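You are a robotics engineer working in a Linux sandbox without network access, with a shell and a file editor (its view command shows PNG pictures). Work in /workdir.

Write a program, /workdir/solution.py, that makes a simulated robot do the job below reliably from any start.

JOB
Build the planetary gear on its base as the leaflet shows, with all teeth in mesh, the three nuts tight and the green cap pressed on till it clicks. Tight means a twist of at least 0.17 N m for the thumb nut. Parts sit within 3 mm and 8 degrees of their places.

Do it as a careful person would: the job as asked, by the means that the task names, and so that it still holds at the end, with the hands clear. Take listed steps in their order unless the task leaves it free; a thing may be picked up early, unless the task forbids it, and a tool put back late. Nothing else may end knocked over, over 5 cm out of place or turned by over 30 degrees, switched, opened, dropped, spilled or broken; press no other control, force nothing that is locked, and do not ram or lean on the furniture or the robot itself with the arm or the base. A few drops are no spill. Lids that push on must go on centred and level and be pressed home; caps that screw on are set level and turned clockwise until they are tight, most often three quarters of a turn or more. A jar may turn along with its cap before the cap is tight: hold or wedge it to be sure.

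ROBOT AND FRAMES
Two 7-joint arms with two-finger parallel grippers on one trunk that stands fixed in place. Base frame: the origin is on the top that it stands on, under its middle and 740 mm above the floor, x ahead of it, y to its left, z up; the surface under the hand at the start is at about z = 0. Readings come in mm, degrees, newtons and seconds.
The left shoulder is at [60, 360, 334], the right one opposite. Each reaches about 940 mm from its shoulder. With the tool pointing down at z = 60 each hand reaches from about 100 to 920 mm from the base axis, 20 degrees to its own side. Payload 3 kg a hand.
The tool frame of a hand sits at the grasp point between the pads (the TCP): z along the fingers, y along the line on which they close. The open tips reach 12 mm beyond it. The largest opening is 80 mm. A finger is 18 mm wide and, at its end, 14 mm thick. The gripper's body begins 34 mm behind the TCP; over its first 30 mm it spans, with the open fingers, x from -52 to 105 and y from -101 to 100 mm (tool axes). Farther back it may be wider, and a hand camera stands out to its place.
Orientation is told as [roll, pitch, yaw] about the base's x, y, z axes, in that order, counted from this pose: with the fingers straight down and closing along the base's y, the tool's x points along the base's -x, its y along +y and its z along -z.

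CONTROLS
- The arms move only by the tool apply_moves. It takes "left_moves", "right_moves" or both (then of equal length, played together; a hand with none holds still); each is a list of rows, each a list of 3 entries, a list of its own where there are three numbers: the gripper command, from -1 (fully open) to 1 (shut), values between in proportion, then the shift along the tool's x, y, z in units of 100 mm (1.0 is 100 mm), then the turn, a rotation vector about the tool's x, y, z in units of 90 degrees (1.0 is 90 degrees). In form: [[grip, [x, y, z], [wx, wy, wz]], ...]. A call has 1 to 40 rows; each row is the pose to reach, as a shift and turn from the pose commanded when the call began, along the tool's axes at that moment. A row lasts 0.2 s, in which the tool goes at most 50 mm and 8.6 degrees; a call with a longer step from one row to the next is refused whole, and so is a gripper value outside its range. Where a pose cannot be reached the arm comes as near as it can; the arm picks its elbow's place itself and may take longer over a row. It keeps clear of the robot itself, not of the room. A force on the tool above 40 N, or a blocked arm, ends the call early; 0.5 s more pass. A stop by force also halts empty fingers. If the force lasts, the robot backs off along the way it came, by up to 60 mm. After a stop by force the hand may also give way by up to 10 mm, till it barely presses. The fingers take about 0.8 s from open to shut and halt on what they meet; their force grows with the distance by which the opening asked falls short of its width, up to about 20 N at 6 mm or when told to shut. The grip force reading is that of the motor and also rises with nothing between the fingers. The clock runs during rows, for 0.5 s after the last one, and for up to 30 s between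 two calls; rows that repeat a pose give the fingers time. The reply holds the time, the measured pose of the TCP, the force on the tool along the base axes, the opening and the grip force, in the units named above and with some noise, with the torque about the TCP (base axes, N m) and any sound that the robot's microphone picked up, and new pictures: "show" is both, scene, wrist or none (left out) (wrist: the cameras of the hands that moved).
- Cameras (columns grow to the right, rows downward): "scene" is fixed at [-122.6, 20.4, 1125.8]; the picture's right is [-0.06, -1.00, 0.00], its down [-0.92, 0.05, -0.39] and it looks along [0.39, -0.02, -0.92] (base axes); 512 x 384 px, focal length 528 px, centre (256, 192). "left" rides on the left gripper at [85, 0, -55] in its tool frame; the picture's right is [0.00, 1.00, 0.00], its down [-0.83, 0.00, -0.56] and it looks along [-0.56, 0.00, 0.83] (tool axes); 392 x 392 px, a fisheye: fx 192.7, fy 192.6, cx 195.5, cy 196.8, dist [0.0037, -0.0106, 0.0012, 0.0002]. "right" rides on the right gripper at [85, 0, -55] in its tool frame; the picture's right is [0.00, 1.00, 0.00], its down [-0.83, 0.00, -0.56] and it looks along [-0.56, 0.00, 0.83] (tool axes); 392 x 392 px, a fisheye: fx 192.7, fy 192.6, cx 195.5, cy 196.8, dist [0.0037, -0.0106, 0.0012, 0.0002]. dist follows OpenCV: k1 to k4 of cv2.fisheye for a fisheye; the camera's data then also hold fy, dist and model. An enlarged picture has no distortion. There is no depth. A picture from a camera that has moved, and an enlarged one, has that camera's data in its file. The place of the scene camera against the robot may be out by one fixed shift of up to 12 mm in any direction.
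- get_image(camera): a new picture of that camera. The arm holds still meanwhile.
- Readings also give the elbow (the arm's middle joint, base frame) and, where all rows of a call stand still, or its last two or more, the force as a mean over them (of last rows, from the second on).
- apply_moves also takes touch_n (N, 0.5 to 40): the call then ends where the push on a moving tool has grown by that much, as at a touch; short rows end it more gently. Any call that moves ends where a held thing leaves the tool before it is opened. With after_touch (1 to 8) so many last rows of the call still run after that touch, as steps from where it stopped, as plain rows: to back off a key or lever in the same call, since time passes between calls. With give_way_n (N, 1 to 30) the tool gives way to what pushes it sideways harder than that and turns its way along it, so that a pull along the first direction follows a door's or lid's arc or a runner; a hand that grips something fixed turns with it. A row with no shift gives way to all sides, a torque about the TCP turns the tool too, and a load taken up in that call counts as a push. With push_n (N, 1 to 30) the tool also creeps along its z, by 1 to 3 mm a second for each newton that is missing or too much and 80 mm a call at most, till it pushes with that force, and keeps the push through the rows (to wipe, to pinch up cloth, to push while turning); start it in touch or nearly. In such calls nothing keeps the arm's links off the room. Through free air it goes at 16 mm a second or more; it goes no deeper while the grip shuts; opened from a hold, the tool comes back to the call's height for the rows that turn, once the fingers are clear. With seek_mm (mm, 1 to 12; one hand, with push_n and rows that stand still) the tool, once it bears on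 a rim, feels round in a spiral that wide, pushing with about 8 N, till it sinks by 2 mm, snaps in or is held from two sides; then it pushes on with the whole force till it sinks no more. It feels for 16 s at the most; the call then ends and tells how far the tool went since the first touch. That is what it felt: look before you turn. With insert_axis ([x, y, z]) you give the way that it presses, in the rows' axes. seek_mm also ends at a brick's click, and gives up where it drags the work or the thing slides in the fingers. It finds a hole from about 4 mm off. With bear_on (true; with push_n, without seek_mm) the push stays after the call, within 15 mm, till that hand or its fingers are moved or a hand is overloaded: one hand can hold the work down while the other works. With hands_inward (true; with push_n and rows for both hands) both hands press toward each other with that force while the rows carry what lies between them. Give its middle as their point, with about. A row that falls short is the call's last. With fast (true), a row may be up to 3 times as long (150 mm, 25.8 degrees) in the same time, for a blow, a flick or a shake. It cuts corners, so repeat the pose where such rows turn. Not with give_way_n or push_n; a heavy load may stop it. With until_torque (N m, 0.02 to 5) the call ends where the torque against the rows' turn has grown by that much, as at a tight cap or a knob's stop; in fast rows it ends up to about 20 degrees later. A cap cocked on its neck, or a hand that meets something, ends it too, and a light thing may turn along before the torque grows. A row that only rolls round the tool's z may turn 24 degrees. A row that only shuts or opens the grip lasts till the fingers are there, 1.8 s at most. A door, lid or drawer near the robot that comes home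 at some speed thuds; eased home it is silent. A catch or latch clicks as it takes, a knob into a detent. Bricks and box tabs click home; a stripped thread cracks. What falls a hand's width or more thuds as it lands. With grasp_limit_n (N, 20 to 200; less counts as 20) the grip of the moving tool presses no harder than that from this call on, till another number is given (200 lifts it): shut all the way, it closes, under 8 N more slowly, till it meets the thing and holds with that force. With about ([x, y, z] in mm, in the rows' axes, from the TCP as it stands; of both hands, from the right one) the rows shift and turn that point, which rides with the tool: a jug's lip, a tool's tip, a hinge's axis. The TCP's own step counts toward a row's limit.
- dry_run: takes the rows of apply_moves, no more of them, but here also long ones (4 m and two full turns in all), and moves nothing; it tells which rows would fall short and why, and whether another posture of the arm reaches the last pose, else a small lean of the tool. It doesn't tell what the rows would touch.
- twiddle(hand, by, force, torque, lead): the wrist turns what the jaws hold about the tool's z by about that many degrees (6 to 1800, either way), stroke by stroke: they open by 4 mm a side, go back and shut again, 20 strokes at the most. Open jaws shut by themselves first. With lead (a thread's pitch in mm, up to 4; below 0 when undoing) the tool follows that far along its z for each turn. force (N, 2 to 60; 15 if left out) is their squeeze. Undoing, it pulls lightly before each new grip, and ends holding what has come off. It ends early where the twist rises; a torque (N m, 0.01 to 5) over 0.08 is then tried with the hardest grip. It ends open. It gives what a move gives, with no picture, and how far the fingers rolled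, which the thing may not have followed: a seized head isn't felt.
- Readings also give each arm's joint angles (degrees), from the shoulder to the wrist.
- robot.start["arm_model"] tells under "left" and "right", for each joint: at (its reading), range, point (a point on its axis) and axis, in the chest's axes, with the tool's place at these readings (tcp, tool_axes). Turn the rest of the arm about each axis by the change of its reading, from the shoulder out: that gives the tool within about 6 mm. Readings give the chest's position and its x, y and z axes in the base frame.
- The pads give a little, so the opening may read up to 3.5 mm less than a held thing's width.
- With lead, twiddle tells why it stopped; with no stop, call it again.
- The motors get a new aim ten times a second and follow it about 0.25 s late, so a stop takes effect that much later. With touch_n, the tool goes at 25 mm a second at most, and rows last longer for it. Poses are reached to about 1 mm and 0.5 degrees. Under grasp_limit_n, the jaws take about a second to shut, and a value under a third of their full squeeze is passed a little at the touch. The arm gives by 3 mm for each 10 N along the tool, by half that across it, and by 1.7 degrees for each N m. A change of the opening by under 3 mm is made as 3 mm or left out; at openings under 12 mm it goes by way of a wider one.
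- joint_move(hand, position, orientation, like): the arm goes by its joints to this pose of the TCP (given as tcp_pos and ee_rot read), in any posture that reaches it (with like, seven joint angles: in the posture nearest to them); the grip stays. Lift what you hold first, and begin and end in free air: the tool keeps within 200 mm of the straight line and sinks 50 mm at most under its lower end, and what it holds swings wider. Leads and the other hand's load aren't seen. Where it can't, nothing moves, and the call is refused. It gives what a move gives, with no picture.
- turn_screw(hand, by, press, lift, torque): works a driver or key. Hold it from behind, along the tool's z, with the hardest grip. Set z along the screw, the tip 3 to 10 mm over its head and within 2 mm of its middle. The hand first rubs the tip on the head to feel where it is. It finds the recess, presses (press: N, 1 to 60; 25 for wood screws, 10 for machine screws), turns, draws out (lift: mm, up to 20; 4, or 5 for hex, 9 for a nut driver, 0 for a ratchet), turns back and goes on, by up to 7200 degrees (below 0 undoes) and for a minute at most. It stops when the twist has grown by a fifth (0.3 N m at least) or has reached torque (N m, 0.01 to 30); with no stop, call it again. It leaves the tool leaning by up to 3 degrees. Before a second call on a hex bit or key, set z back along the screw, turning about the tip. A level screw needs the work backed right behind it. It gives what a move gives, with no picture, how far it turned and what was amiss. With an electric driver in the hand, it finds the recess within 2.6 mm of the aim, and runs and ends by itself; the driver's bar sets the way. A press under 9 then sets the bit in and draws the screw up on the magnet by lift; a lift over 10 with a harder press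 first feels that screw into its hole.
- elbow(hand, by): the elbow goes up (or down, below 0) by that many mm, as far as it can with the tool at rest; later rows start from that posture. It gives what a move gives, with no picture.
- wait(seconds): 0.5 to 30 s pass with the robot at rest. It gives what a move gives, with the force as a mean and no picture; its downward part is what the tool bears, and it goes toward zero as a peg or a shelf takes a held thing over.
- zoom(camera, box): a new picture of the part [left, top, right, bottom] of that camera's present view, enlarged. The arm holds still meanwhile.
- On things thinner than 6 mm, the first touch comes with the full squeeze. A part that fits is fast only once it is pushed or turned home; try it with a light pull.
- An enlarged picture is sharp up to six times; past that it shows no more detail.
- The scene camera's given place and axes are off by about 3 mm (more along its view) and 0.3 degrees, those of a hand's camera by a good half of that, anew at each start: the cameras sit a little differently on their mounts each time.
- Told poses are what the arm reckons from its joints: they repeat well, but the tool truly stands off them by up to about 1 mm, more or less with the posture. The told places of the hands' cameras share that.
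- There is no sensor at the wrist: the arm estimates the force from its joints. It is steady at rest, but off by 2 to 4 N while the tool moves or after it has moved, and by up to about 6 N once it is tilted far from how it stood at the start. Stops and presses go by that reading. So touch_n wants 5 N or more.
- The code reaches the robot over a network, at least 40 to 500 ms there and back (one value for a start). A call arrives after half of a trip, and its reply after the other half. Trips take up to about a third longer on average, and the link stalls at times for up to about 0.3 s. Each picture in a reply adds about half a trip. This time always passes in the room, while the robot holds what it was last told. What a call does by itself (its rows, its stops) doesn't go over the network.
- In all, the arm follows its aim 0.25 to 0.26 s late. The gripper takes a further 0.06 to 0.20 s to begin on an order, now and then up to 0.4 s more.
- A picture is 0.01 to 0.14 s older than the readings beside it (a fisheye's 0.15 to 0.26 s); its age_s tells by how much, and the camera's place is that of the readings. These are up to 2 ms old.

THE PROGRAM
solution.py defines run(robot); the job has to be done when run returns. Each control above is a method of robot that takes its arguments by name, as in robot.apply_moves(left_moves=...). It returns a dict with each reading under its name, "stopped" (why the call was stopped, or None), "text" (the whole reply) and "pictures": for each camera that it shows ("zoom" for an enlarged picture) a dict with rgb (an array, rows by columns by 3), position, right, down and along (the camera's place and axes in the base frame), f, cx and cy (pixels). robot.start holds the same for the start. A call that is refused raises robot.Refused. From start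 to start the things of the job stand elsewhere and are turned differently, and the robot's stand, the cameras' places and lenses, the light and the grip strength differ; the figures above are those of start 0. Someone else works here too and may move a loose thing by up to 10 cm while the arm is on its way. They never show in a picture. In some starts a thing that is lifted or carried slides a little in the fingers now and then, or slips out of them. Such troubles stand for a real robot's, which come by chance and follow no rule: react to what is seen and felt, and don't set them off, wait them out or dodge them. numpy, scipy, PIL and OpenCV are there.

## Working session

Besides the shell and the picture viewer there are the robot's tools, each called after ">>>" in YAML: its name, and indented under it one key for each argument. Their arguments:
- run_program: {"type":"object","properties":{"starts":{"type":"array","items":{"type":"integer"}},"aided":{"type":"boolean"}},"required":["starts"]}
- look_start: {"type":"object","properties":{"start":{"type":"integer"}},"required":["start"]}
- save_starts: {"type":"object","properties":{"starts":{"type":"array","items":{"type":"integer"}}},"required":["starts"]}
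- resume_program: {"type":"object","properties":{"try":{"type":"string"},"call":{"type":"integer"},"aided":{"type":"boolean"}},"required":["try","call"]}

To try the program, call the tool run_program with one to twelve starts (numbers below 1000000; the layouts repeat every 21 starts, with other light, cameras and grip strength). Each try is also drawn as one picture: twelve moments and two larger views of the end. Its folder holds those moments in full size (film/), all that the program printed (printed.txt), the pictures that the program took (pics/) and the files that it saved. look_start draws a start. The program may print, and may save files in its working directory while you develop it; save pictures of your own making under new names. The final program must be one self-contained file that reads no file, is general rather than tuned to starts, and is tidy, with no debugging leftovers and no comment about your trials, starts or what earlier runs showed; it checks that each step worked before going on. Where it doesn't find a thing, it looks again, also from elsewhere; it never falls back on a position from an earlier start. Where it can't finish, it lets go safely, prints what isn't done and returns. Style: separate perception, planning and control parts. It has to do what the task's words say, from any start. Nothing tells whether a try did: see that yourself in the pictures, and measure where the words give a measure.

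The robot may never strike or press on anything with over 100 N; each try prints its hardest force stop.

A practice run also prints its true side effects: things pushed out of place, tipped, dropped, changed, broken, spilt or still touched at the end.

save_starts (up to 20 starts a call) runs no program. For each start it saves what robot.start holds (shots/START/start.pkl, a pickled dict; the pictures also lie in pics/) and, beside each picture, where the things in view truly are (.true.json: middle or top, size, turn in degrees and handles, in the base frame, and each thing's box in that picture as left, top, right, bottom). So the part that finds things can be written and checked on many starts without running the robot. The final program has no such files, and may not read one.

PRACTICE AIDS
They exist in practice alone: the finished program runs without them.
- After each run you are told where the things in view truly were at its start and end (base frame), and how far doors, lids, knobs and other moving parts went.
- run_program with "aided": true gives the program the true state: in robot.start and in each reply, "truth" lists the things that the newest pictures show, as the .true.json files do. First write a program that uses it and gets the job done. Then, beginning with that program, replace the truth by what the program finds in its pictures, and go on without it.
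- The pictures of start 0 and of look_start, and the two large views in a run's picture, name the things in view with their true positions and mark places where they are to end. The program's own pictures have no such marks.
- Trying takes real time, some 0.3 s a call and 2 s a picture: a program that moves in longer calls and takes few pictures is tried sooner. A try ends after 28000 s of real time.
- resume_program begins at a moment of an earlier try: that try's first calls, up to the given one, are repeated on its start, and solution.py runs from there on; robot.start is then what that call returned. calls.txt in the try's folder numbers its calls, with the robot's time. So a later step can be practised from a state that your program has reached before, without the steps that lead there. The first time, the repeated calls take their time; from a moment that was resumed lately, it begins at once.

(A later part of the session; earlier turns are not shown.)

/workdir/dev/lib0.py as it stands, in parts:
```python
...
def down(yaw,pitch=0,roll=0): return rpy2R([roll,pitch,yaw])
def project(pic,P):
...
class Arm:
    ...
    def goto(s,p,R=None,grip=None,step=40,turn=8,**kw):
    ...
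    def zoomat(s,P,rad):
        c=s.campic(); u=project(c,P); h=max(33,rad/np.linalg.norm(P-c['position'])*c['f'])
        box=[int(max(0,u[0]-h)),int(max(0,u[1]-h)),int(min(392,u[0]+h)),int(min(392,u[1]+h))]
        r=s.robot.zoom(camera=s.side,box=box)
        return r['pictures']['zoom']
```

>>> run_program:
  starts: [0]

```text
start 0: the program ran to its end; ended at 50 s after 54 calls; force stops 1, the hardest at 41 N; side effects: none; picture: runs/003_start0/film.png
truly, at the start (base frame, mm): bronze bush middle [520.0, 245.0, 5.0], turned -76.0 degrees; planet carrier middle [364.0, 198.0, 11.0], turned -100.0 degrees; ring gear middle [167.0, 72.0, 13.0], turned -74.0 degrees; planet gear middle [198.0, 263.0, 9.0], turned -69.0 degrees; planet gear middle [266.0, 252.0, 9.0], turned -71.0 degrees; planet gear middle [219.0, 375.0, 9.0], turned -57.0 degrees; sun gear middle [439.0, 293.0, 12.0], turned -75.0 degrees; planet carrier middle [424.0, -122.0, 11.0], turned -111.0 degrees; ring gear middle [224.0, -143.0, 13.0], turned -72.0 degrees; planet gear middle [208.0, -276.0, 9.0], turned -103.0 degrees; planet gear middle [295.0, -282.0, 9.0], turned -87.0 degrees; planet gear middle [176.0, -376.0, 9.0], turned -89.0 degrees; sun gear middle [456.0, -478.0, 12.0], turned -72.0 degrees; top bridge middle [450.0, -344.0, 8.0], turned -89.0 degrees; white handwheel middle [466.0, 369.0, 14.0], turned -68.0 degrees; thumb nut middle [426.0, 85.0, 7.0], turned -125.0 degrees
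truly, at the end (base frame, mm): bronze bush middle [520.0, 245.0, 5.0], turned -76.0 degrees; planet carrier middle [364.0, 198.0, 11.0], turned -100.0 degrees; ring gear middle [167.0, 72.0, 13.0], turned -74.0 degrees; planet gear middle [198.0, 263.0, 9.0], turned -69.0 degrees; planet gear middle [266.0, 252.0, 9.0], turned -71.0 degrees; planet gear middle [219.0, 375.0, 9.0], turned -57.0 degrees; sun gear middle [439.0, 293.0, 12.0], turned -75.0 degrees; planet carrier middle [424.0, -122.0, 11.0], turned -111.0 degrees; ring gear middle [224.0, -143.0, 13.0], turned -72.0 degrees; planet gear middle [208.0, -276.0, 9.0], turned -103.0 degrees; planet gear middle [295.0, -282.0, 9.0], turned -87.0 degrees; planet gear middle [176.0, -376.0, 9.0], turned -89.0 degrees; sun gear middle [456.0, -478.0, 12.0], turned -72.0 degrees; top bridge middle [450.0, -344.0, 8.0], turned -89.0 degrees; white handwheel middle [466.0, 369.0, 14.0], turned -68.0 degrees; thumb nut middle [426.0, 85.0, 7.0], turned -125.0 degrees
)
bridge_top {'position': array([ 448.7, -343.2,  132.7]), 'right': array([ 0.5029,  0.8643, -0.0034]), 'down': array([ 0.7139, -0.4132,  0.5654]), 'along': array([ 0.4872, -0.2868, -0.8248]), 'f': 91.4, 'cx': 195.8, 'cy': 195.8, 'age_s': 0.203} (392, 392, 3)
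bridge_obl {'position': array([ 348.5, -285. ,  103. ]), 'right': array([ 0.5009,  0.8656, -0.0025]), 'down': array([ 0.7125, -0.4107,  0.5689]), 'along': array([ 0.4914, -0.2867, -0.8224]), 'f': 213.2, 'cx': 197.1, 'cy': 82.2, 'age_s': 0.224} (392, 392, 3)
leaf0 {'position': array([344.4, -19.4, 354.8]), 'right': array([-0.0015,  1.    , -0.0021]), 'down': array([0.826 , 0.0024, 0.5637]), 'along': array([ 0.5637, -0.0009, -0.826 ]), 'f': 856.4, 'cx': -197.1, 'cy': -57.0, 'age_s': 0.204} (392, 392, 3)
leaf1 {'position': array([344.3, -19.3, 354.8]), 'right': array([-0.0016,  1.    , -0.0022]), 'down': array([0.826 , 0.0025, 0.5637]), 'along': array([ 0.5637, -0.0009, -0.826 ]), 'f': 1010.3, 'cx': 41.8, 'cy': -90.9, 'age_s': 0.231} (392, 392, 3)
leaf2 {'position': array([344.3, -19.3, 354.8]), 'right': array([-0.0016,  1.    , -0.0023]), 'down': array([0.826 , 0.0026, 0.5637]), 'along': array([ 0.5637, -0.0009, -0.826 ]), 'f': 1010.3, 'cx': 356.3, 'cy': -90.9, 'age_s': 0.215} (392, 392, 3)
leaf3 {'position': array([344.3, -19.3, 354.8]), 'right': array([-0.0017,  1.    , -0.0023]), 'down': array([0.826 , 0.0027, 0.5637]), 'along': array([ 0.5637, -0.0009, -0.826 ]), 'f': 877.0, 'cx': 574.6, 'cy': -60.7, 'age_s': 0.222} (392, 392, 3)
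leaf4 {'position': array([344.3, -19.3, 354.8]), 'right': array([-0.0017,  1.    , -0.0023]), 'down': array([0.8259, 0.0026, 0.5638]), 'along': array([ 0.5638, -0.0009, -0.8259]), 'f': 957.3, 'cx': -168.3, 'cy': 75.5, 'age_s': 0.216} (392, 392, 3)
leaf5 {'position': array([344.3, -19.3, 354.8]), 'right': array([-0.0017,  1.    , -0.0023]), 'down': array([0.826 , 0.0027, 0.5637]), 'along': array([ 0.5637, -0.0009, -0.826 ]), 'f': 1085.2, 'cx': 60.9, 'cy': 62.3, 'age_s': 0.21} (392, 392, 3)
leaf6 {'position': array([344.3, -19.3, 354.8]), 'right': array([-0.0017,  1.    , -0.0023]), 'down': array([0.8259, 0.0026, 0.5638]), 'along': array([ 0.5638, -0.0009, -0.8259]), 'f': 1083.2, 'cx': 336.6, 'cy': 62.6, 'age_s': 0.227} (392, 392, 3)
leaf7 {'position': array([344.3, -19.3, 354.8]), 'right': array([-0.0017,  1.    , -0.0023]), 'down': array([0.8259, 0.0026, 0.5637]), 'along': array([ 0.5638, -0.0009, -0.8259]), 'f': 973.3, 'cx': 541.8, 'cy': 74.5, 'age_s': 0.21} (392, 392, 3)
```

```bash
cd /workdir; head -20 runs/003_start0/printed.txt | cut -c1-200; ls runs/003_start0; python3 - <<'E'
from PIL import Image
import numpy as np, pickle
s=pickle.load(open('/workdir/runs/003_start0/shots.pkl','rb'))
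ks=[k for k in s if not k.startswith('leaf')]
print(ks)
ims=[s[k]['rgb'] for k in ks]
Image.fromarray(np.vstack([np.hstack(ims[i*4:i*4+4]) for i in range(4)])).save('/workdir/pics/m1.png')
ims=[s[f'leaf{i}']['rgb'][::-1,::-1] for i in range(8)]
Image.fromarray(np.vstack([np.hstack(ims[i*4:i*4+4]) for i in range(2)])).save('/workdir/pics/m2.png')
E
```

```text
bush [562.5        318.61215932  75.        ] [562.3 318.9  75.3] [-0.1, -0.1, 60.1] None
bush [505.         219.01923789  45.        ] [504.8 219.2  44.8] [-0.3, -0.2, 60.1] None
wheel [539.61215932 411.5         84.        ] [539.7 412.2  83.5] [0.0, 0.2, 29.9] None
wheel [440.01923789 354.          54.        ] [439.7 353.7  54.4] [0.0, -0.1, 30.2] None
sun [524. 293.  82.] [524.  292.4  81.6] [0.2, 0.0, -0.2] None
sun [409. 293.  52.] [408.6 293.3  51.8] [0.1, -0.4, 0.0] None
carrier [449. 198.  81.] [449.4 197.9  80.9] [0.0, 0.0, 0.1] None
carrier [334. 198.  51.] [333.5 198.1  51.4] [-0.1, -0.1, 0.1] None
planet [351. 252.  79.] [351.2 252.3  78.7] [-0.2, 0.1, 0.0] None
planet [236. 252.  49.] [267.8 251.7  56.5] [-0.1, -0.1, 0.2] None
nut [513.3 134.6  30.1] [513.3 134.6  30.1] [0.0, 0.6, 27.8] stopped in row 8 (left hand): the force on the tool passed its limit at 41 N (the readings are from after the stop); the commanded pose is 
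nut [400.01923789  70.          47.        ] [399.7  69.1  47.1] [0.5, -0.3, 30.1] None
bridge [ 523.61215932 -386.5          78.        ] [ 523.2 -386.6   77.5] [-0.2, -0.1, -30.3] None
bridge [ 424.01923789 -329.           48.        ] [ 422.6 -328.2   47.9] [-0.1, -0.5, -30.1] None
bush_top {'position': array([520.1, 244.7, 130.2]), 'right': array([-0.8663,  0.4995, -0.0024]), 'down': array([0.4114, 0.716 , 0.5641]), 'along': array([ 0.2834,  0.4876, -0.8258]), 'f': 712.5, 'cx':
bush_obl {'position': array([462.7, 144.6,  99.5]), 'right': array([-0.8665,  0.4992, -0.0059]), 'down': array([0.4095, 0.7174, 0.5636]), 'along': array([ 0.2855,  0.4859, -0.8261]), 'f': 1028.0, 'cx'
wheel_top {'position': array([466.7, 369.1, 139. ]), 'right': array([-0.5011,  0.8654, -0.    ]), 'down': array([0.7171, 0.4153, 0.5598]), 'along': array([ 0.4844,  0.2805, -0.8287]), 'f': 396.0, 'cx'
wheel_obl {'position': array([366.6, 310.5, 109.3]), 'right': array([-5.039e-01,  8.638e-01,  2.000e-04]), 'down': array([0.7139, 0.4164, 0.563 ]), 'along': array([ 0.4862,  0.2838, -0.8265]), 'f': 71
sun_top {'position': array([439.5, 292.2, 136.4]), 'right': array([0.0028, 1.    , 0.003 ]), 'down': array([ 0.8258, -0.0041,  0.564 ]), 'along': array([ 0.564 ,  0.0009, -0.8258]), 'f': 502.1, 'cx': 
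sun_obl {'position': array([323.9, 292.8, 106.5]), 'right': array([1.0e-04, 1.0e+00, 1.6e-03]), 'down': array([ 0.8235, -0.001 ,  0.5673]), 'along': array([ 0.5673,  0.0012, -0.8235]), 'f': 862.8, 'cx
calls.txt
film
film.png
pics
printed.txt
shots.pkl
solution.py
['bush_top', 'bush_obl', 'wheel_top', 'wheel_obl', 'sun_top', 'sun_obl', 'carrier_top', 'carrier_obl', 'planet_top', 'planet_obl', 'nut_top', 'nut_obl', 'base', 'ring', 'bridge_top', 'bridge_obl']
```

View /workdir/pics/m1.png

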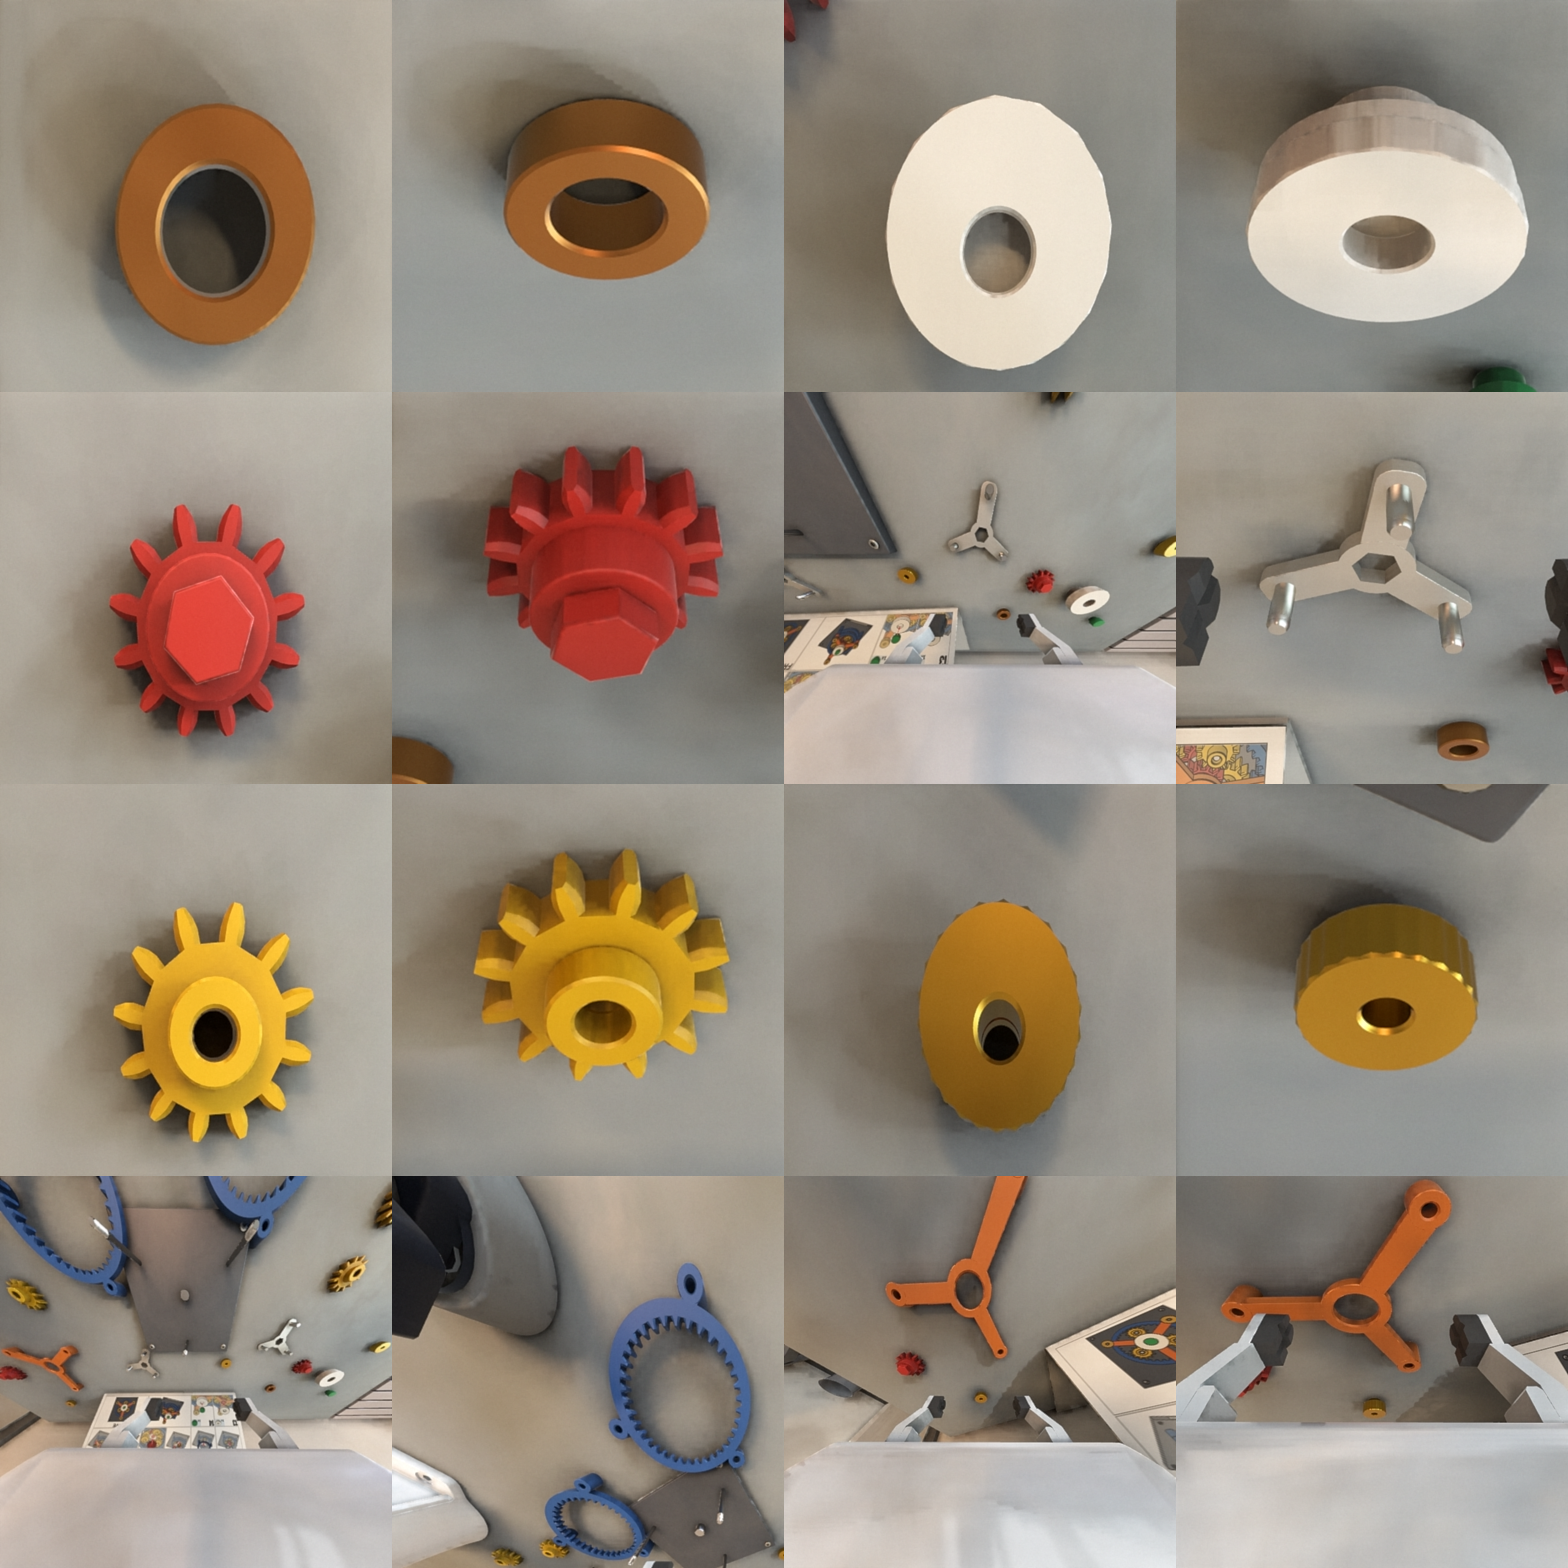

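View /workdir/pics/m2.png

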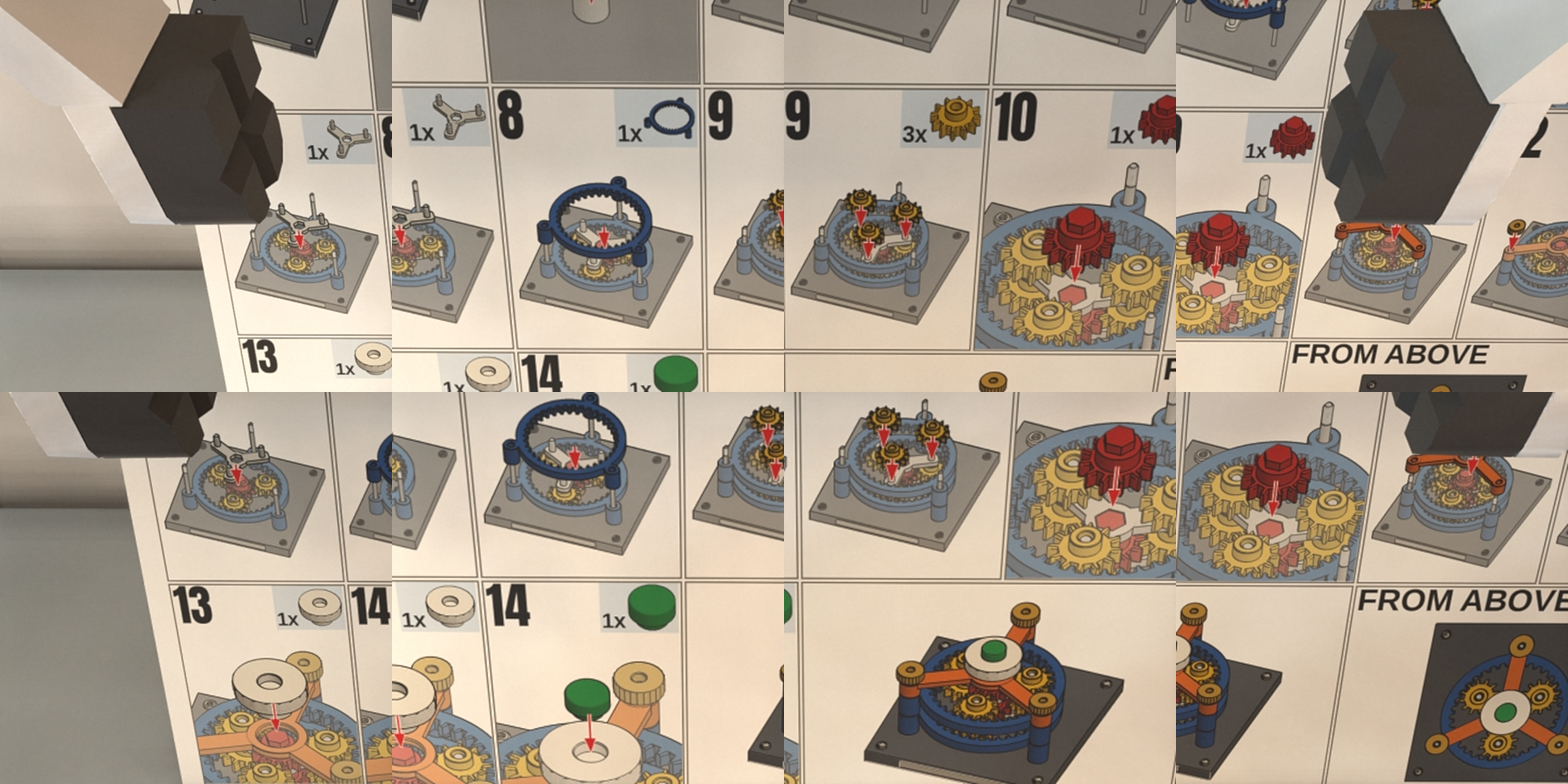

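```bash
cd /workdir/dev; cat > e2.py <<'E'
import time
def run(robot):
    L,R=Arm(robot,'left'),Arm(robot,'right')
    shots={}
    print(robot.start['truth'])
    t0=time.time()
    R.goto([450,-350,300])
    def look(A,name,P,rad,yaw,dist,back=0):
        P=np.array(P,float); Rr=down(yaw)
        axis=Rr@np.array([-.5626,0,.8267])
        if back: axis=Rr@np.array([-np.sin(np.radians(34-back)),0,np.cos(np.radians(34-back))])
        r=A.goto(P-axis*dist-Rr@np.array([85,0,-55.]),Rr); print(name,A.p,A.mp,r[A.side+'_ee_rot'],r['stopped'],time.time()-t0)
        shots[name]=A.zoomat(P,rad); shots[name]['tcp']=(A.mp,A.mR)
        print(time.time()-t0)
    L.goto([400,200,250])
    for yaw in (0,-60,-120):
        look(L,f'base{yaw}',[315,5,30],110,yaw,260)
    look(L,'ring-120',[167,72,15],85,-120,200)
    look(L,'ring-60',[167,72,15],85,-60,200,15)
    look(L,'carrier-60',[364,198,10],52,-60,150,15)
    look(L,'carrier0',[364,198,10],52,0,140,-10)
    look(L,'cap',[520,455,8],30,0,130,-10)
    L.goto([450,250,200],down(0))
    look(R,'bridge0',[450,-344,8],85,0,200,0)
    look(R,'bridge60',[450,-344,8],85,60,200,15)
    R.goto([450,-200,330],down(90))
    R.goto([420,-100,330],down(90,0,0))
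    L.goto([420,200,260],down(0))
    r=robot.get_image(camera='right'); shots['hand']=r['pictures']['right']; print(r.get('truth'))
    pickle.dump(shots,open('shots.pkl','wb'))
    print(time.time()-t0)
E
cat lib0.py e2.py > ../solution.py
```

```text
(no output)
```

>>> run_program:
  starts: [0]
  aided: true

```text
start 0: the program ran to its end; ended at 32 s after 27 calls; force stops 0; side effects: none; picture: runs/004_start0/film.png
truly, at the start (base frame, mm): bronze bush middle [520.0, 245.0, 5.0], turned -76.0 degrees; planet carrier middle [364.0, 198.0, 11.0], turned -100.0 degrees; ring gear middle [167.0, 72.0, 13.0], turned -74.0 degrees; planet gear middle [198.0, 263.0, 9.0], turned -69.0 degrees; planet gear middle [266.0, 252.0, 9.0], turned -71.0 degrees; planet gear middle [219.0, 375.0, 9.0], turned -57.0 degrees; sun gear middle [439.0, 293.0, 12.0], turned -75.0 degrees; planet carrier middle [424.0, -122.0, 11.0], turned -111.0 degrees; ring gear middle [224.0, -143.0, 13.0], turned -72.0 degrees; planet gear middle [208.0, -276.0, 9.0], turned -103.0 degrees; planet gear middle [295.0, -282.0, 9.0], turned -87.0 degrees; planet gear middle [176.0, -376.0, 9.0], turned -89.0 degrees; sun gear middle [456.0, -478.0, 12.0], turned -72.0 degrees; top bridge middle [450.0, -344.0, 8.0], turned -89.0 degrees; white handwheel middle [466.0, 369.0, 14.0], turned -68.0 degrees; thumb nut middle [426.0, 85.0, 7.0], turned -125.0 degrees
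truly, at the end (base frame, mm): bronze bush middle [520.0, 245.0, 5.0], turned -76.0 degrees; planet carrier middle [364.0, 198.0, 11.0], turned -100.0 degrees; ring gear middle [167.0, 72.0, 13.0], turned -74.0 degrees; planet gear middle [198.0, 263.0, 9.0], turned -69.0 degrees; planet gear middle [266.0, 252.0, 9.0], turned -71.0 degrees; planet gear middle [219.0, 375.0, 9.0], turned -57.0 degrees; sun gear middle [439.0, 293.0, 12.0], turned -75.0 degrees; planet carrier middle [424.0, -122.0, 11.0], turned -111.0 degrees; ring gear middle [224.0, -143.0, 13.0], turned -72.0 degrees; planet gear middle [208.0, -276.0, 9.0], turned -103.0 degrees; planet gear middle [295.0, -282.0, 9.0], turned -87.0 degrees; planet gear middle [176.0, -376.0, 9.0], turned -89.0 degrees; sun gear middle [456.0, -478.0, 12.0], turned -72.0 degrees; top bridge middle [450.0, -344.0, 8.0], turned -89.0 degrees; white handwheel middle [466.0, 369.0, 14.0], turned -68.0 degrees; thumb nut middle [426.0, 85.0, 7.0], turned -125.0 degrees
e 72.10347270965576
83.72504425048828
bridge0 [ 422.48 -344.    118.34] [ 422.1 -344.1  118. ] [0.0, 0.1, 0.0] None 85.51045632362366
98.02389621734619
bridge60 [ 459.94318455 -326.77789916  142.10371512] [ 459.8 -326.9  141.4] [0.2, 0.1, 60.1] None 99.01430821418762
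112.11487627029419
[{'name': 'bronze bush', 'centre': [520.0, 245.0, 5.0], 'size': [28.0, 28.0, 9.0], 'yaw': -76.0, 'tilt': 0, 'foot_top_z': [0.0, 9.0]}, {'name': 'planet carrier', 'centre': [364.0, 198.0, 11.0], 'size': [81.0, 72.0, 22.0], 'yaw': -100.0, 'tilt': 0, 'foot_top_z': [0.0, 22.0]}, {'name': 'ring gear', 'centre': [167.0, 72.0, 13.0], 'size': [147.0, 150.0, 25.0], 'yaw': -74.0, 'tilt': 0, 'foot_top_z': [0.0, 25.0]}, {'name': 'planet gear', 'centre': [198.0, 263.0, 9.0], 'size': [41.0, 41.0, 18.0], 'yaw': -69.0, 'tilt': 0, 'foot_top_z': [0.0, 18.0]}, {'name': 'planet gear', 'centre': [266.0, 252.0, 9.0], 'size': [41.0, 41.0, 18.0], 'yaw': -71.0, 'tilt': 0, 'foot_top_z': [0.0, 18.0]}, {'name': 'planet gear', 'centre': [219.0, 375.0, 9.0], 'size': [41.0, 41.0, 18.0], 'yaw': -57.0, 'tilt': 0, 'foot_top_z': [0.0, 18.0]}, {'name': 'sun gear', 'centre': [439.0, 293.0, 12.0], 'size': [41.0, 41.0, 25.0], 'yaw': -75.0, 'tilt': 0, 'foot_top_z': [0.0, 25.0]}, {'name': 'planet carrier', 'centre': [424.0, -122.0, 11.0], 'size': [81.0, 72.0, 22.0], 'yaw': -111.0, 'tilt': 0, 'foot_top_z': [0.0, 22.0]}, {'name': 'ring gear', 'centre': [224.0, -143.0, 13.0], 'size': [147.0, 150.0, 25.0], 'yaw': -72.0, 'tilt': 0, 'foot_top_z': [0.0, 25.0]}, {'name': 'planet gear', 'centre': [208.0, -276.0, 9.0], 'size': [41.0, 41.0, 18.0], 'yaw': -103.0, 'tilt': 0, 'foot_top_z': [0.0, 18.0]}, {'name': 'planet gear', 'centre': [295.0, -282.0, 9.0], 'size': [41.0, 41.0, 18.0], 'yaw': -87.0, 'tilt': 0, 'foot_top_z': [0.0, 18.0]}, {'name': 'planet gear', 'centre': [176.0, -376.0, 9.0], 'size': [41.0, 41.0, 18.0], 'yaw': -89.0, 'tilt': 0, 'foot_top_z': [0.0, 18.0]}, {'name': 'sun gear', 'centre': [456.0, -478.0, 12.0], 'size': [41.0, 41.0, 25.0], 'yaw': -72.0, 'tilt': 0, 'foot_top_z': [0.0, 25.0]}, {'name':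 'top bridge', 'centre': [450.0, -344.0, 8.0], 'size': [147.0, 130.0, 16.0], 'yaw': -89.0, 'tilt': 0, 'foot_top_z': [0.0, 16.0]}, {'name': 'white handwheel', 'centre': [466.0, 369.0, 14.0], 'size': [52.0, 52.0, 28.0], 'yaw': -68.0, 'tilt': 0, 'foot_top_z': [0.0, 28.0]}, {'name': 'thumb nut', 'centre': [426.0, 85.0, 7.0], 'size': [25.0, 25.0, 13.0], 'yaw': -125.0, 'tilt': 0, 'foot_top_z': [0.0, 13.0]}]
127.48016691207886
```

```bash
cd /workdir; cut -c1-300 runs/004_start0/printed.txt; python3 - <<'E'
from PIL import Image
import numpy as np, pickle
s=pickle.load(open('/workdir/runs/004_start0/shots.pkl','rb'))
ks=[k for k in s]
print(ks)
ims=[s[k]['rgb'] for k in ks]; ims+=[ims[0]*0]*3
Image.fromarray(np.vstack([np.hstack(ims[i*4:i*4+4]) for i in range(3)])).save('/workdir/pics/m1.png')
E
```

```text
[{'name': 'bronze bush', 'centre': [520.0, 245.0, 5.0], 'size': [28.0, 28.0, 9.0], 'yaw': -76.0, 'tilt': 0, 'foot_top_z': [0.0, 9.0]}, {'name': 'planet carrier', 'centre': [364.0, 198.0, 11.0], 'size': [81.0, 72.0, 22.0], 'yaw': -100.0, 'tilt': 0, 'foot_top_z': [0.0, 22.0]}, {'name': 'ring gear', 'c
base0 [253.724   5.    189.942] [252.8   5.1 190. ] [0.2, -0.1, 0.0] None 2.8507699966430664
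19.076103687286377
base-60 [284.362       58.06657264 189.942     ] [284.   58.3 189.9] [-0.2, 0.0, -60.3] None 20.20004415512085
34.5908420085907
base-120 [345.638       58.06657264 189.942     ] [345.   58.6 189.7] [-0.1, 0.1, -120.1] None 35.61072635650635
49.43959093093872
ring-120 [180.76        95.83301911 125.34      ] [180.7  96.6 125.3] [-0.1, 0.0, -119.8] None 50.494449615478516
51.760579347610474
ring-60 [176.94318455  54.77789916 149.10371512] [176.9  55.3 149.2] [0.1, -0.1, -59.9] None 52.791033029556274
53.66981554031372
carrier-60 [382.08238842 166.68038454  96.82778634] [382.3 166.7  96.6] [0.1, -0.1, -60.2] None 54.60033440589905
55.4256477355957
carrier0 [351.74782814 198.          55.70757205] [352.2 198.7  55.8] [-0.1, -0.1, 0.0] None 56.527961015701294
70.91047358512878
cap [514.69441184 455.          46.51417404] [514.3 455.1  46.3] [-0.2, 0.1, -0.2] None 72.10347270965576
83.72504425048828
bridge0 [ 422.48 -344.    118.34] [ 422.1 -344.1  118. ] [0.0, 0.1, 0.0] None 85.51045632362366
98.02389621734619
bridge60 [ 459.94318455 -326.77789916  142.10371512] [ 459.8 -326.9  141.4] [0.2, 0.1, 60.1] None 99.01430821418762
112.11487627029419
[{'name': 'bronze bush', 'centre': [520.0, 245.0, 5.0], 'size': [28.0, 28.0, 9.0], 'yaw': -76.0, 'tilt': 0, 'foot_top_z': [0.0, 9.0]}, {'name': 'planet carrier', 'centre': [364.0, 198.0, 11.0], 'size': [81.0, 72.0, 22.0], 'yaw': -100.0, 'tilt': 0, 'foot_top_z': [0.0, 22.0]}, {'name': 'ring gear', 'c
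127.48016691207886
['base0', 'base-60', 'base-120', 'ring-120', 'ring-60', 'carrier-60', 'carrier0', 'cap', 'bridge0', 'bridge60', 'hand']
```

View /workdir/pics/m1.png

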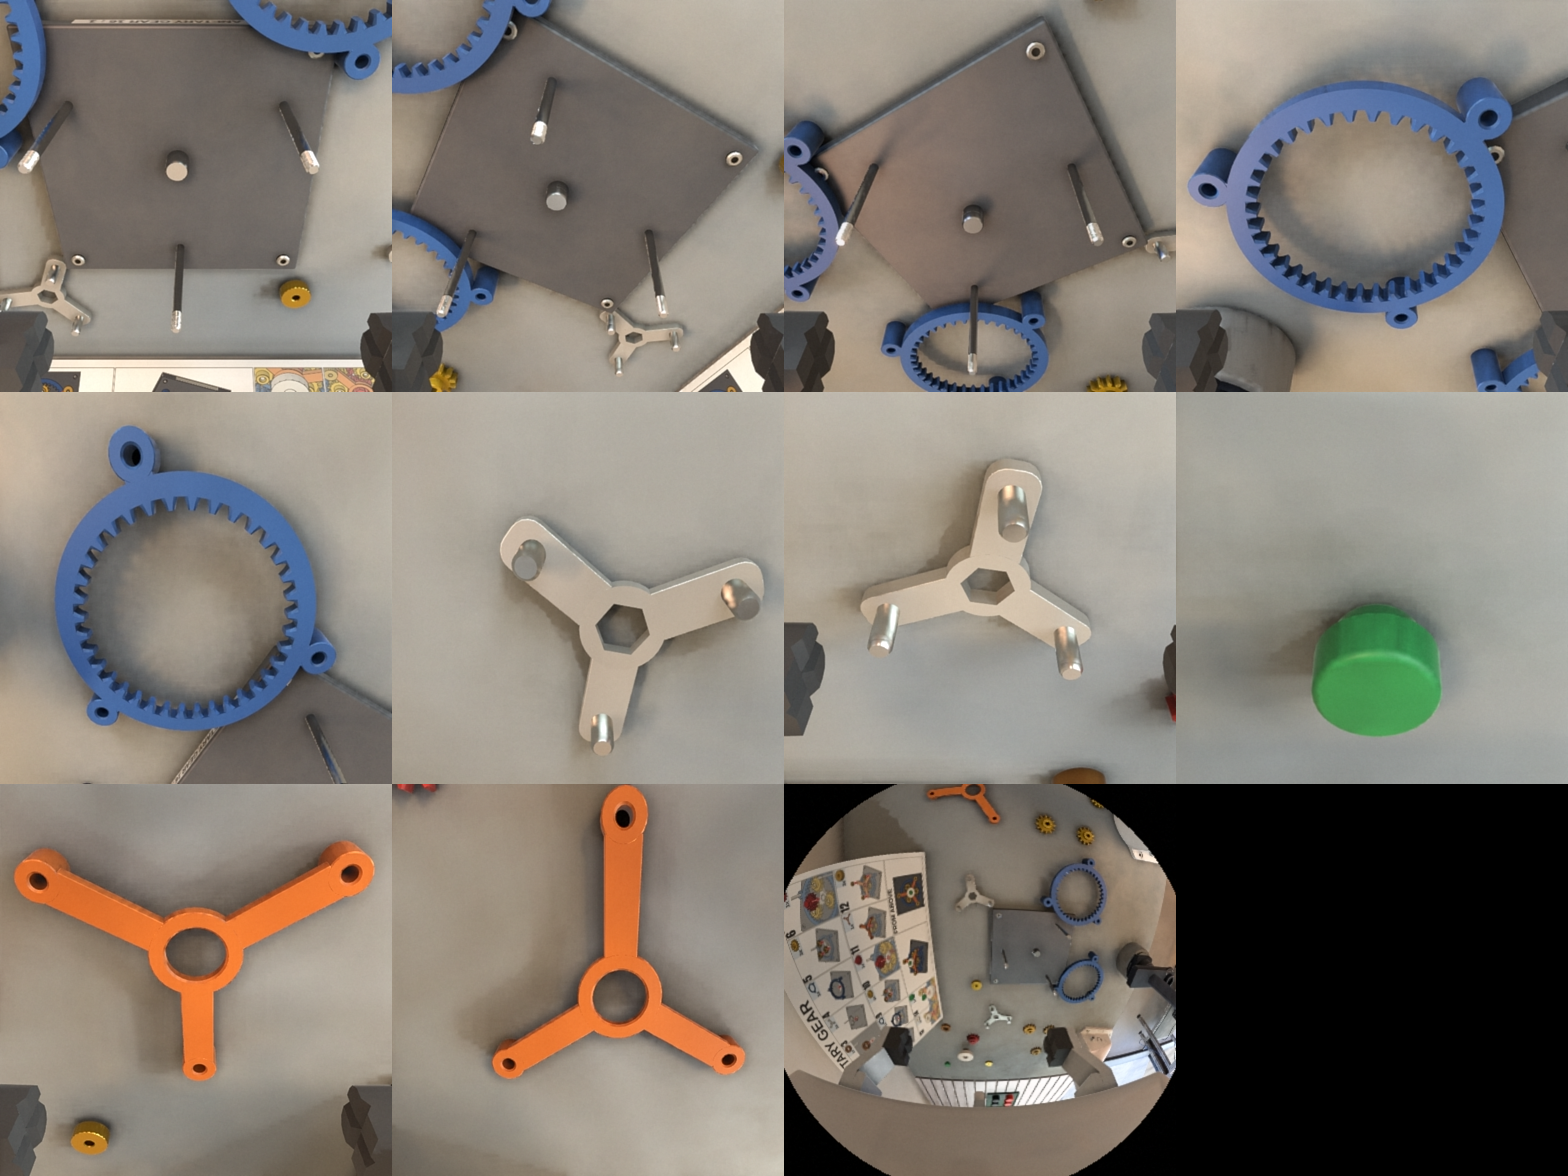

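```bash
cd /workdir/dev; cat > tools.py <<'E'
import numpy as np, cv2, pickle
from PIL import Image
from lib0 import project
def ortho(pic,c,z,half,ppm,grid=5,yaw=0):
    n=int(2*half*ppm); a=(np.arange(n)+.5)/ppm-half
    X,Y=np.meshgrid(a,-a); cs,sn=np.cos(np.radians(yaw)),np.sin(np.radians(yaw))
    P=np.stack([c[0]+cs*X-sn*Y,c[1]+sn*X+cs*Y,np.full_like(X,z)],-1)
    u=project(pic,P).astype(np.float32)-0.5
    im=cv2.remap(pic['rgb'],u[...,0],u[...,1],cv2.INTER_CUBIC)
    if grid:
        for g in np.arange(-(half//grid)*grid,half+.01,grid):
            for h in np.arange(-(half//grid)*grid,half+.01,grid):
                cv2.circle(im,(int((g+half)*ppm),int((half-h)*ppm)),2 if (g==0 or h==0) else 1,(0,0,0) if (g%(2*grid) or h%(2*grid)) else (0,255,255),-1)
    return im
def sheet(ims,cols,name='m1'):
    h=max(i.shape[0] for i in ims); w=max(i.shape[1] for i in ims)
    rows=-(-len(ims)//cols); S=np.zeros((rows*h,cols*w,3),np.uint8)
    for k,i in enumerate(ims): S[k//cols*h:k//cols*h+i.shape[0],k%cols*w:k%cols*w+i.shape[1]]=i if i.ndim==3 else i[...,None]
    Image.fromarray(S).save(f'/workdir/pics/{name}.png')
def ray(pic,u):
    d=pic['along']+pic['right']*(u[0]-pic['cx'])/pic['f']+pic['down']*(u[1]-pic['cy'])/pic['f']; return d/np.linalg.norm(d)
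def tri(obs):
    A=np.zeros((3,3));b=np.zeros(3)
    for p,u in obs:
        d=ray(p,u); M=np.eye(3)-np.outer(d,d); A+=M; b+=M@p['position']
    X=np.linalg.solve(A,b); return X.round(1),[np.round(project(p,X)-u,1) for p,u in obs]
S=pickle.load(open('/workdir/runs/003_start0/shots.pkl','rb')); S.update(pickle.load(open('/workdir/runs/004_start0/shots.pkl','rb')))
E
python3 - <<'E'
from tools import *
b0,b1,b2=S['base0'],S['base-60'],S['base-120']
print('stub',tri([(b0,(177,171)),(b1,(556-392,201)),(b2,(972-784,225))]))
print('far tip',tri([(b0,(177,329)),(b1,(662-392,311)),(b2,(1097-784,242))]))
print('far foot',tri([(b0,(179,245)),(b1,(650-392,231)),(b2,(1073-784,166))]))
print('r tip',tri([(b0,(25,169)),(b1,(441-392,313)),(b2,(972-784,371))]))
print('l tip',tri([(b0,(313,169)),(b1,(538-392,137)),(b2,(843-784,241))]))
print('screw',tri([(b0,(283,260)),(b1,(734-392,159)),(b2,(1036-784,50))]))
print('screw',tri([(b0,(79,260)),(b1,(607-392,304)),(b2,(1129-784,242))]))
ims=[ortho(S['sun_top'],(439,293),25,25,10),ortho(S['sun_top'],(439,293),10,25,10),ortho(S['planet_top'],(266,252),10,25,10),
ortho(S['carrier-60'],(364,198),5,50,5),ortho(S['ring-60'],(167,72),12,100,2.5,10),ortho(S['bridge60'],(450,-344),16,100,2.5,10)]
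sheet(ims,3)
E
```

```text
stub (array([298.3,  -9.7,  29.1]), [array([-2.3,  2.1]), array([-0.7,  0.6]), array([-2.5, -2.4])])
far tip (array([371.6,  -8.9,  89.5]), [array([-2. ,  1.3]), array([0.3, 2.3]), array([-3.9, -3.9])])
far foot (array([373.9, -10.8,  12.5]), [array([-1.5,  2.5]), array([-2. ,  0.9]), array([-2.5, -3.6])])
r tip (array([261.8, -74.1,  88.4]), [array([-3.1,  2.3]), array([0.1, 0.5]), array([-2.1, -2.3])])
l tip (array([261.5,  54.1,  88.7]), [array([-4.6,  2.2]), array([-0.9,  2.5]), array([-5.5, -3.6])])
screw (array([384.4,  68.2,  16.9]), [array([-2. ,  1.8]), array([-0.9,  0.1]), array([-3. , -2.6])])
screw (array([384.5, -87.4,  17.7]), [array([-1.9,  2.6]), array([-0.7, -0.2]), array([-2.2, -2.4])])
```

View /workdir/pics/m1.png

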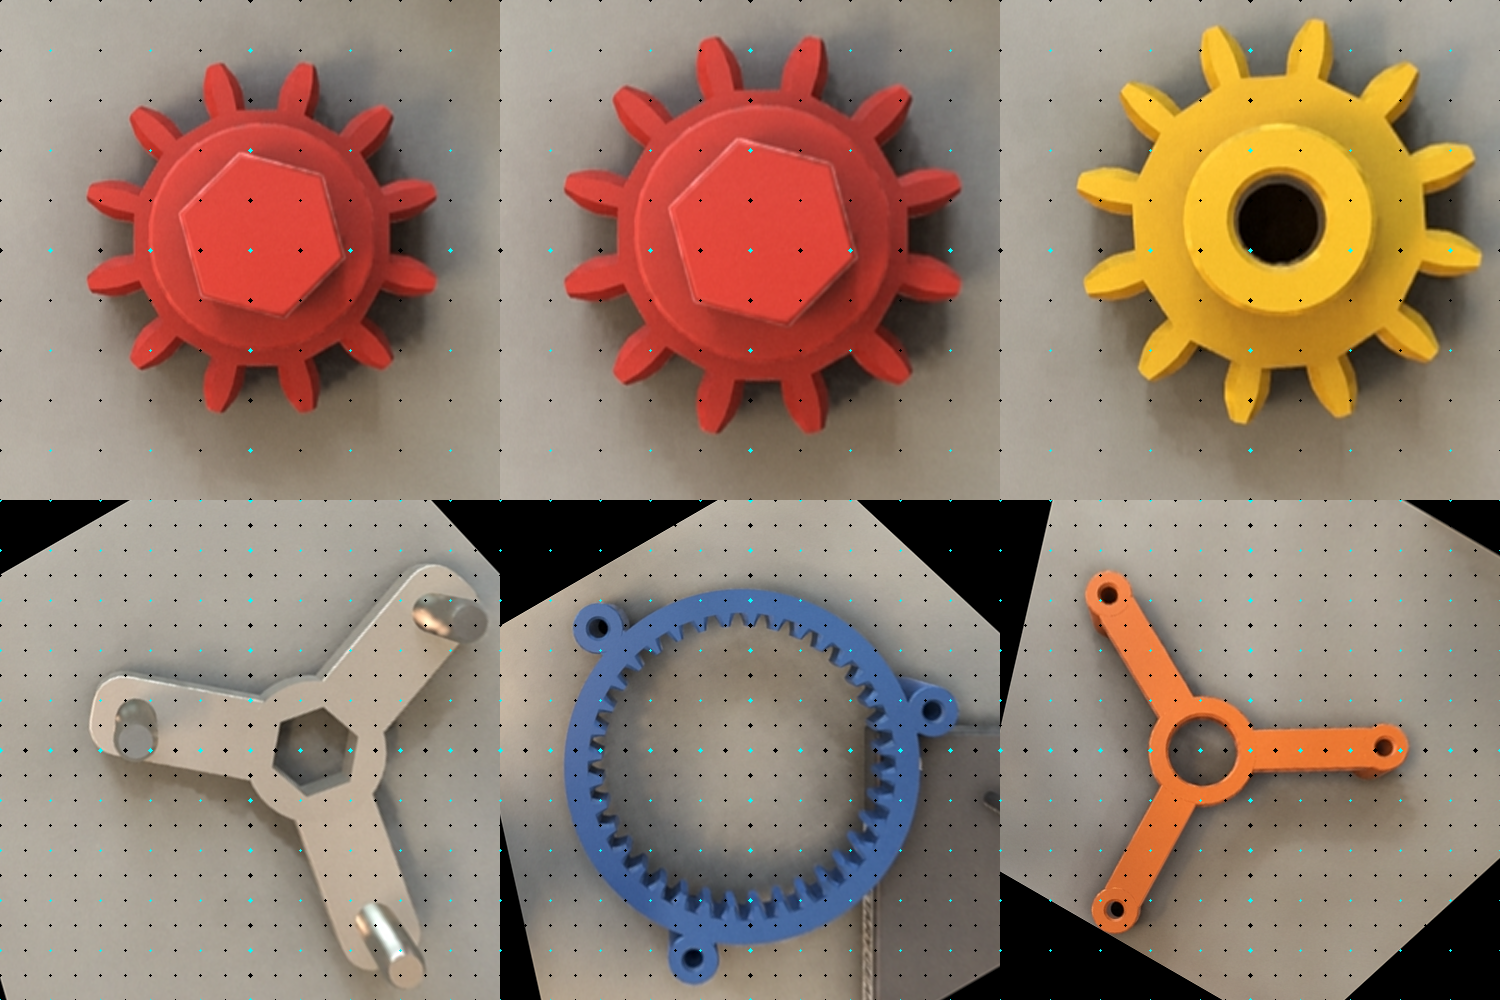

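```bash
cd /workdir/dev; python3 - <<'E'
from tools import *
p=S['cap']; d=ray(p,(1377-1176,692-392)); print(p['position']+d*(18-p['position'][2])/d[2], p['position']+d*(14-p['position'][2])/d[2])
E
cat > e3.py <<'E'
import time
def run(robot):
    L,R=Arm(robot,'left'),Arm(robot,'right')
    shots={}
    t0=time.time()
    Rr=Rot.from_euler('x',56,degrees=True).as_matrix()@down(90)
    R.goto([380,-200,260],down(60))
    r=R.goto([380,-110,290],Rr); print(r['text'])
    show=np.array([380,30,250.]); Rs=down(0,0,-90)
    def snap(name,rad,P=None):
        shots[name]=R.zoomat(L.mp if P is None else P,rad); shots[name]['tcp']=(L.mp,L.mR); print(name,time.time()-t0,L.mp,L.r['left_ee_rot'],L.r['left_opening'])
    L.goto([380,150,280])
    L.goto([380,150,250],down(0)); snap('hand_y',130,np.array([360,150,290.]))
    L.goto([380,110,250],Rs); snap('hand_z',120)
    for name,P,yaw in (('wheel',[466,369,28],0),('sun',[439,293,24],0),('cap',[519,455,17],0),('nut',[426,85,14],0)):
        L.goto([380,150,250],down(0))
        P=np.array(P,float)
        L.goto(P+[0,0,60],down(yaw)); L.goto(P,step=20)
        r=L.goto(P,grip=1.); print(r['text'])
        L.goto(P+[0,0,60]); shots[name+'_held']=L.zoomat(L.mp-[0,0,8],35); shots[name+'_held']['tcp']=(L.mp,L.mR)
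        L.goto([380,150,250]); L.goto(show,Rs); snap(name+'_under',35)
        L.goto([380,150,250],down(0)); L.goto(P+[0,0,60],down(yaw)); L.goto(P+[0,0,.5],step=20); r=L.goto(P+[0,0,.5],grip=-1.); L.goto(P+[0,0,80])
    pickle.dump(shots,open('shots.pkl','wb'))
    print(time.time()-t0)
E
cat lib0.py e3.py > ../solution.py
```

```text
[536.12859014 455.08828257  18.        ] [541.20172842 455.08293724  14.        ]
```

```bash
cd /workdir/dev; python3 - <<'E'
from tools import *
from scipy.optimize import least_squares
st=pickle.load(open('/workdir/shots/0/start.pkl','rb'))
def green(p):
    r=p['rgb'].astype(float); m=(r[...,1]>1.35*r[...,0])&(r[...,1]>1.15*r[...,2])&(r[...,1]>50); y,x=np.nonzero(m); return np.array([np.median(x)+.5,np.median(y)+.5]),m.sum()
obs=[(p,green(p)[0]) for p in (st['pictures']['left'],S['cap'])]
print(obs[0][1],obs[1][1])
r=least_squares(lambda X:np.concatenate([(project(p,X)-u)/p['f']*np.linalg.norm(X-p['position']) for p,u in obs]),[520,450,10]); print(r.x,r.fun)
ims=[ortho(S['cap'],(536,455),18,20,10),ortho(S['wheel_top'],(466,369),28,30,8),ortho(S['wheel_obl'],(466,369),28,30,8)]
ims[1]=np.clip((ims[1].astype(float)-100)*1.7,0,255).astype(np.uint8)
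sheet(ims,3)
E
```

```text
[262.5 137.5] [201.5 281.5]
[543.66071028 455.28617245   8.14625067] [-0.11951285 -0.06466884  0.11419749  0.06834254]
```

View /workdir/pics/m1.png

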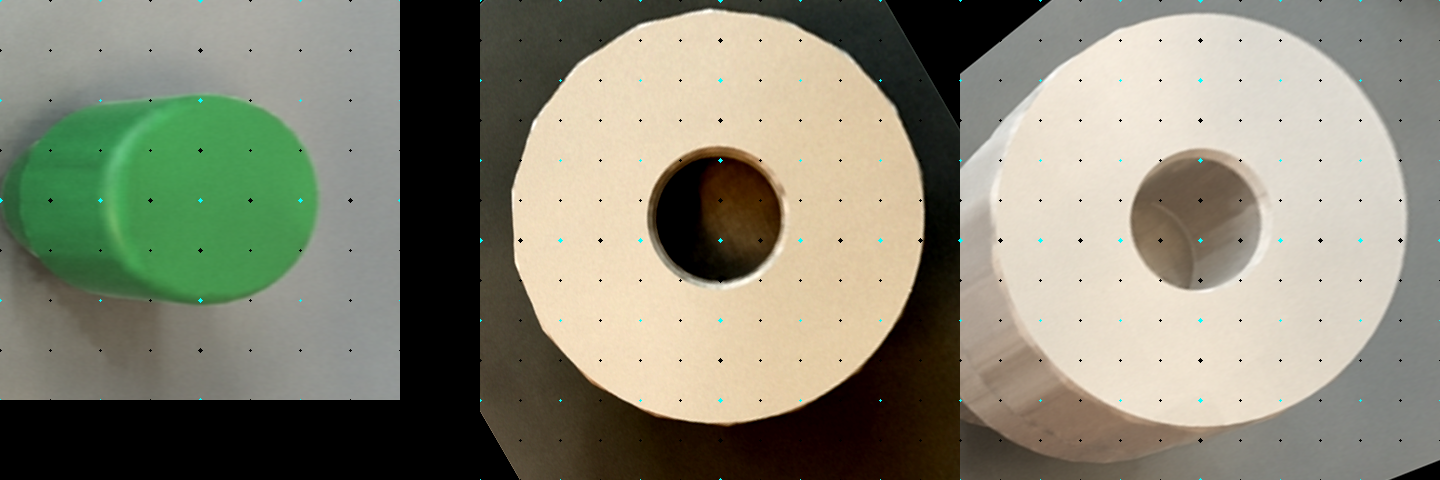

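```bash
cd /workdir/dev; sed -i 's/\[519,455,17\]/[541,455,17]/' e3.py; cat lib0.py e3.py > ../solution.py
```

```text
(no output)
```

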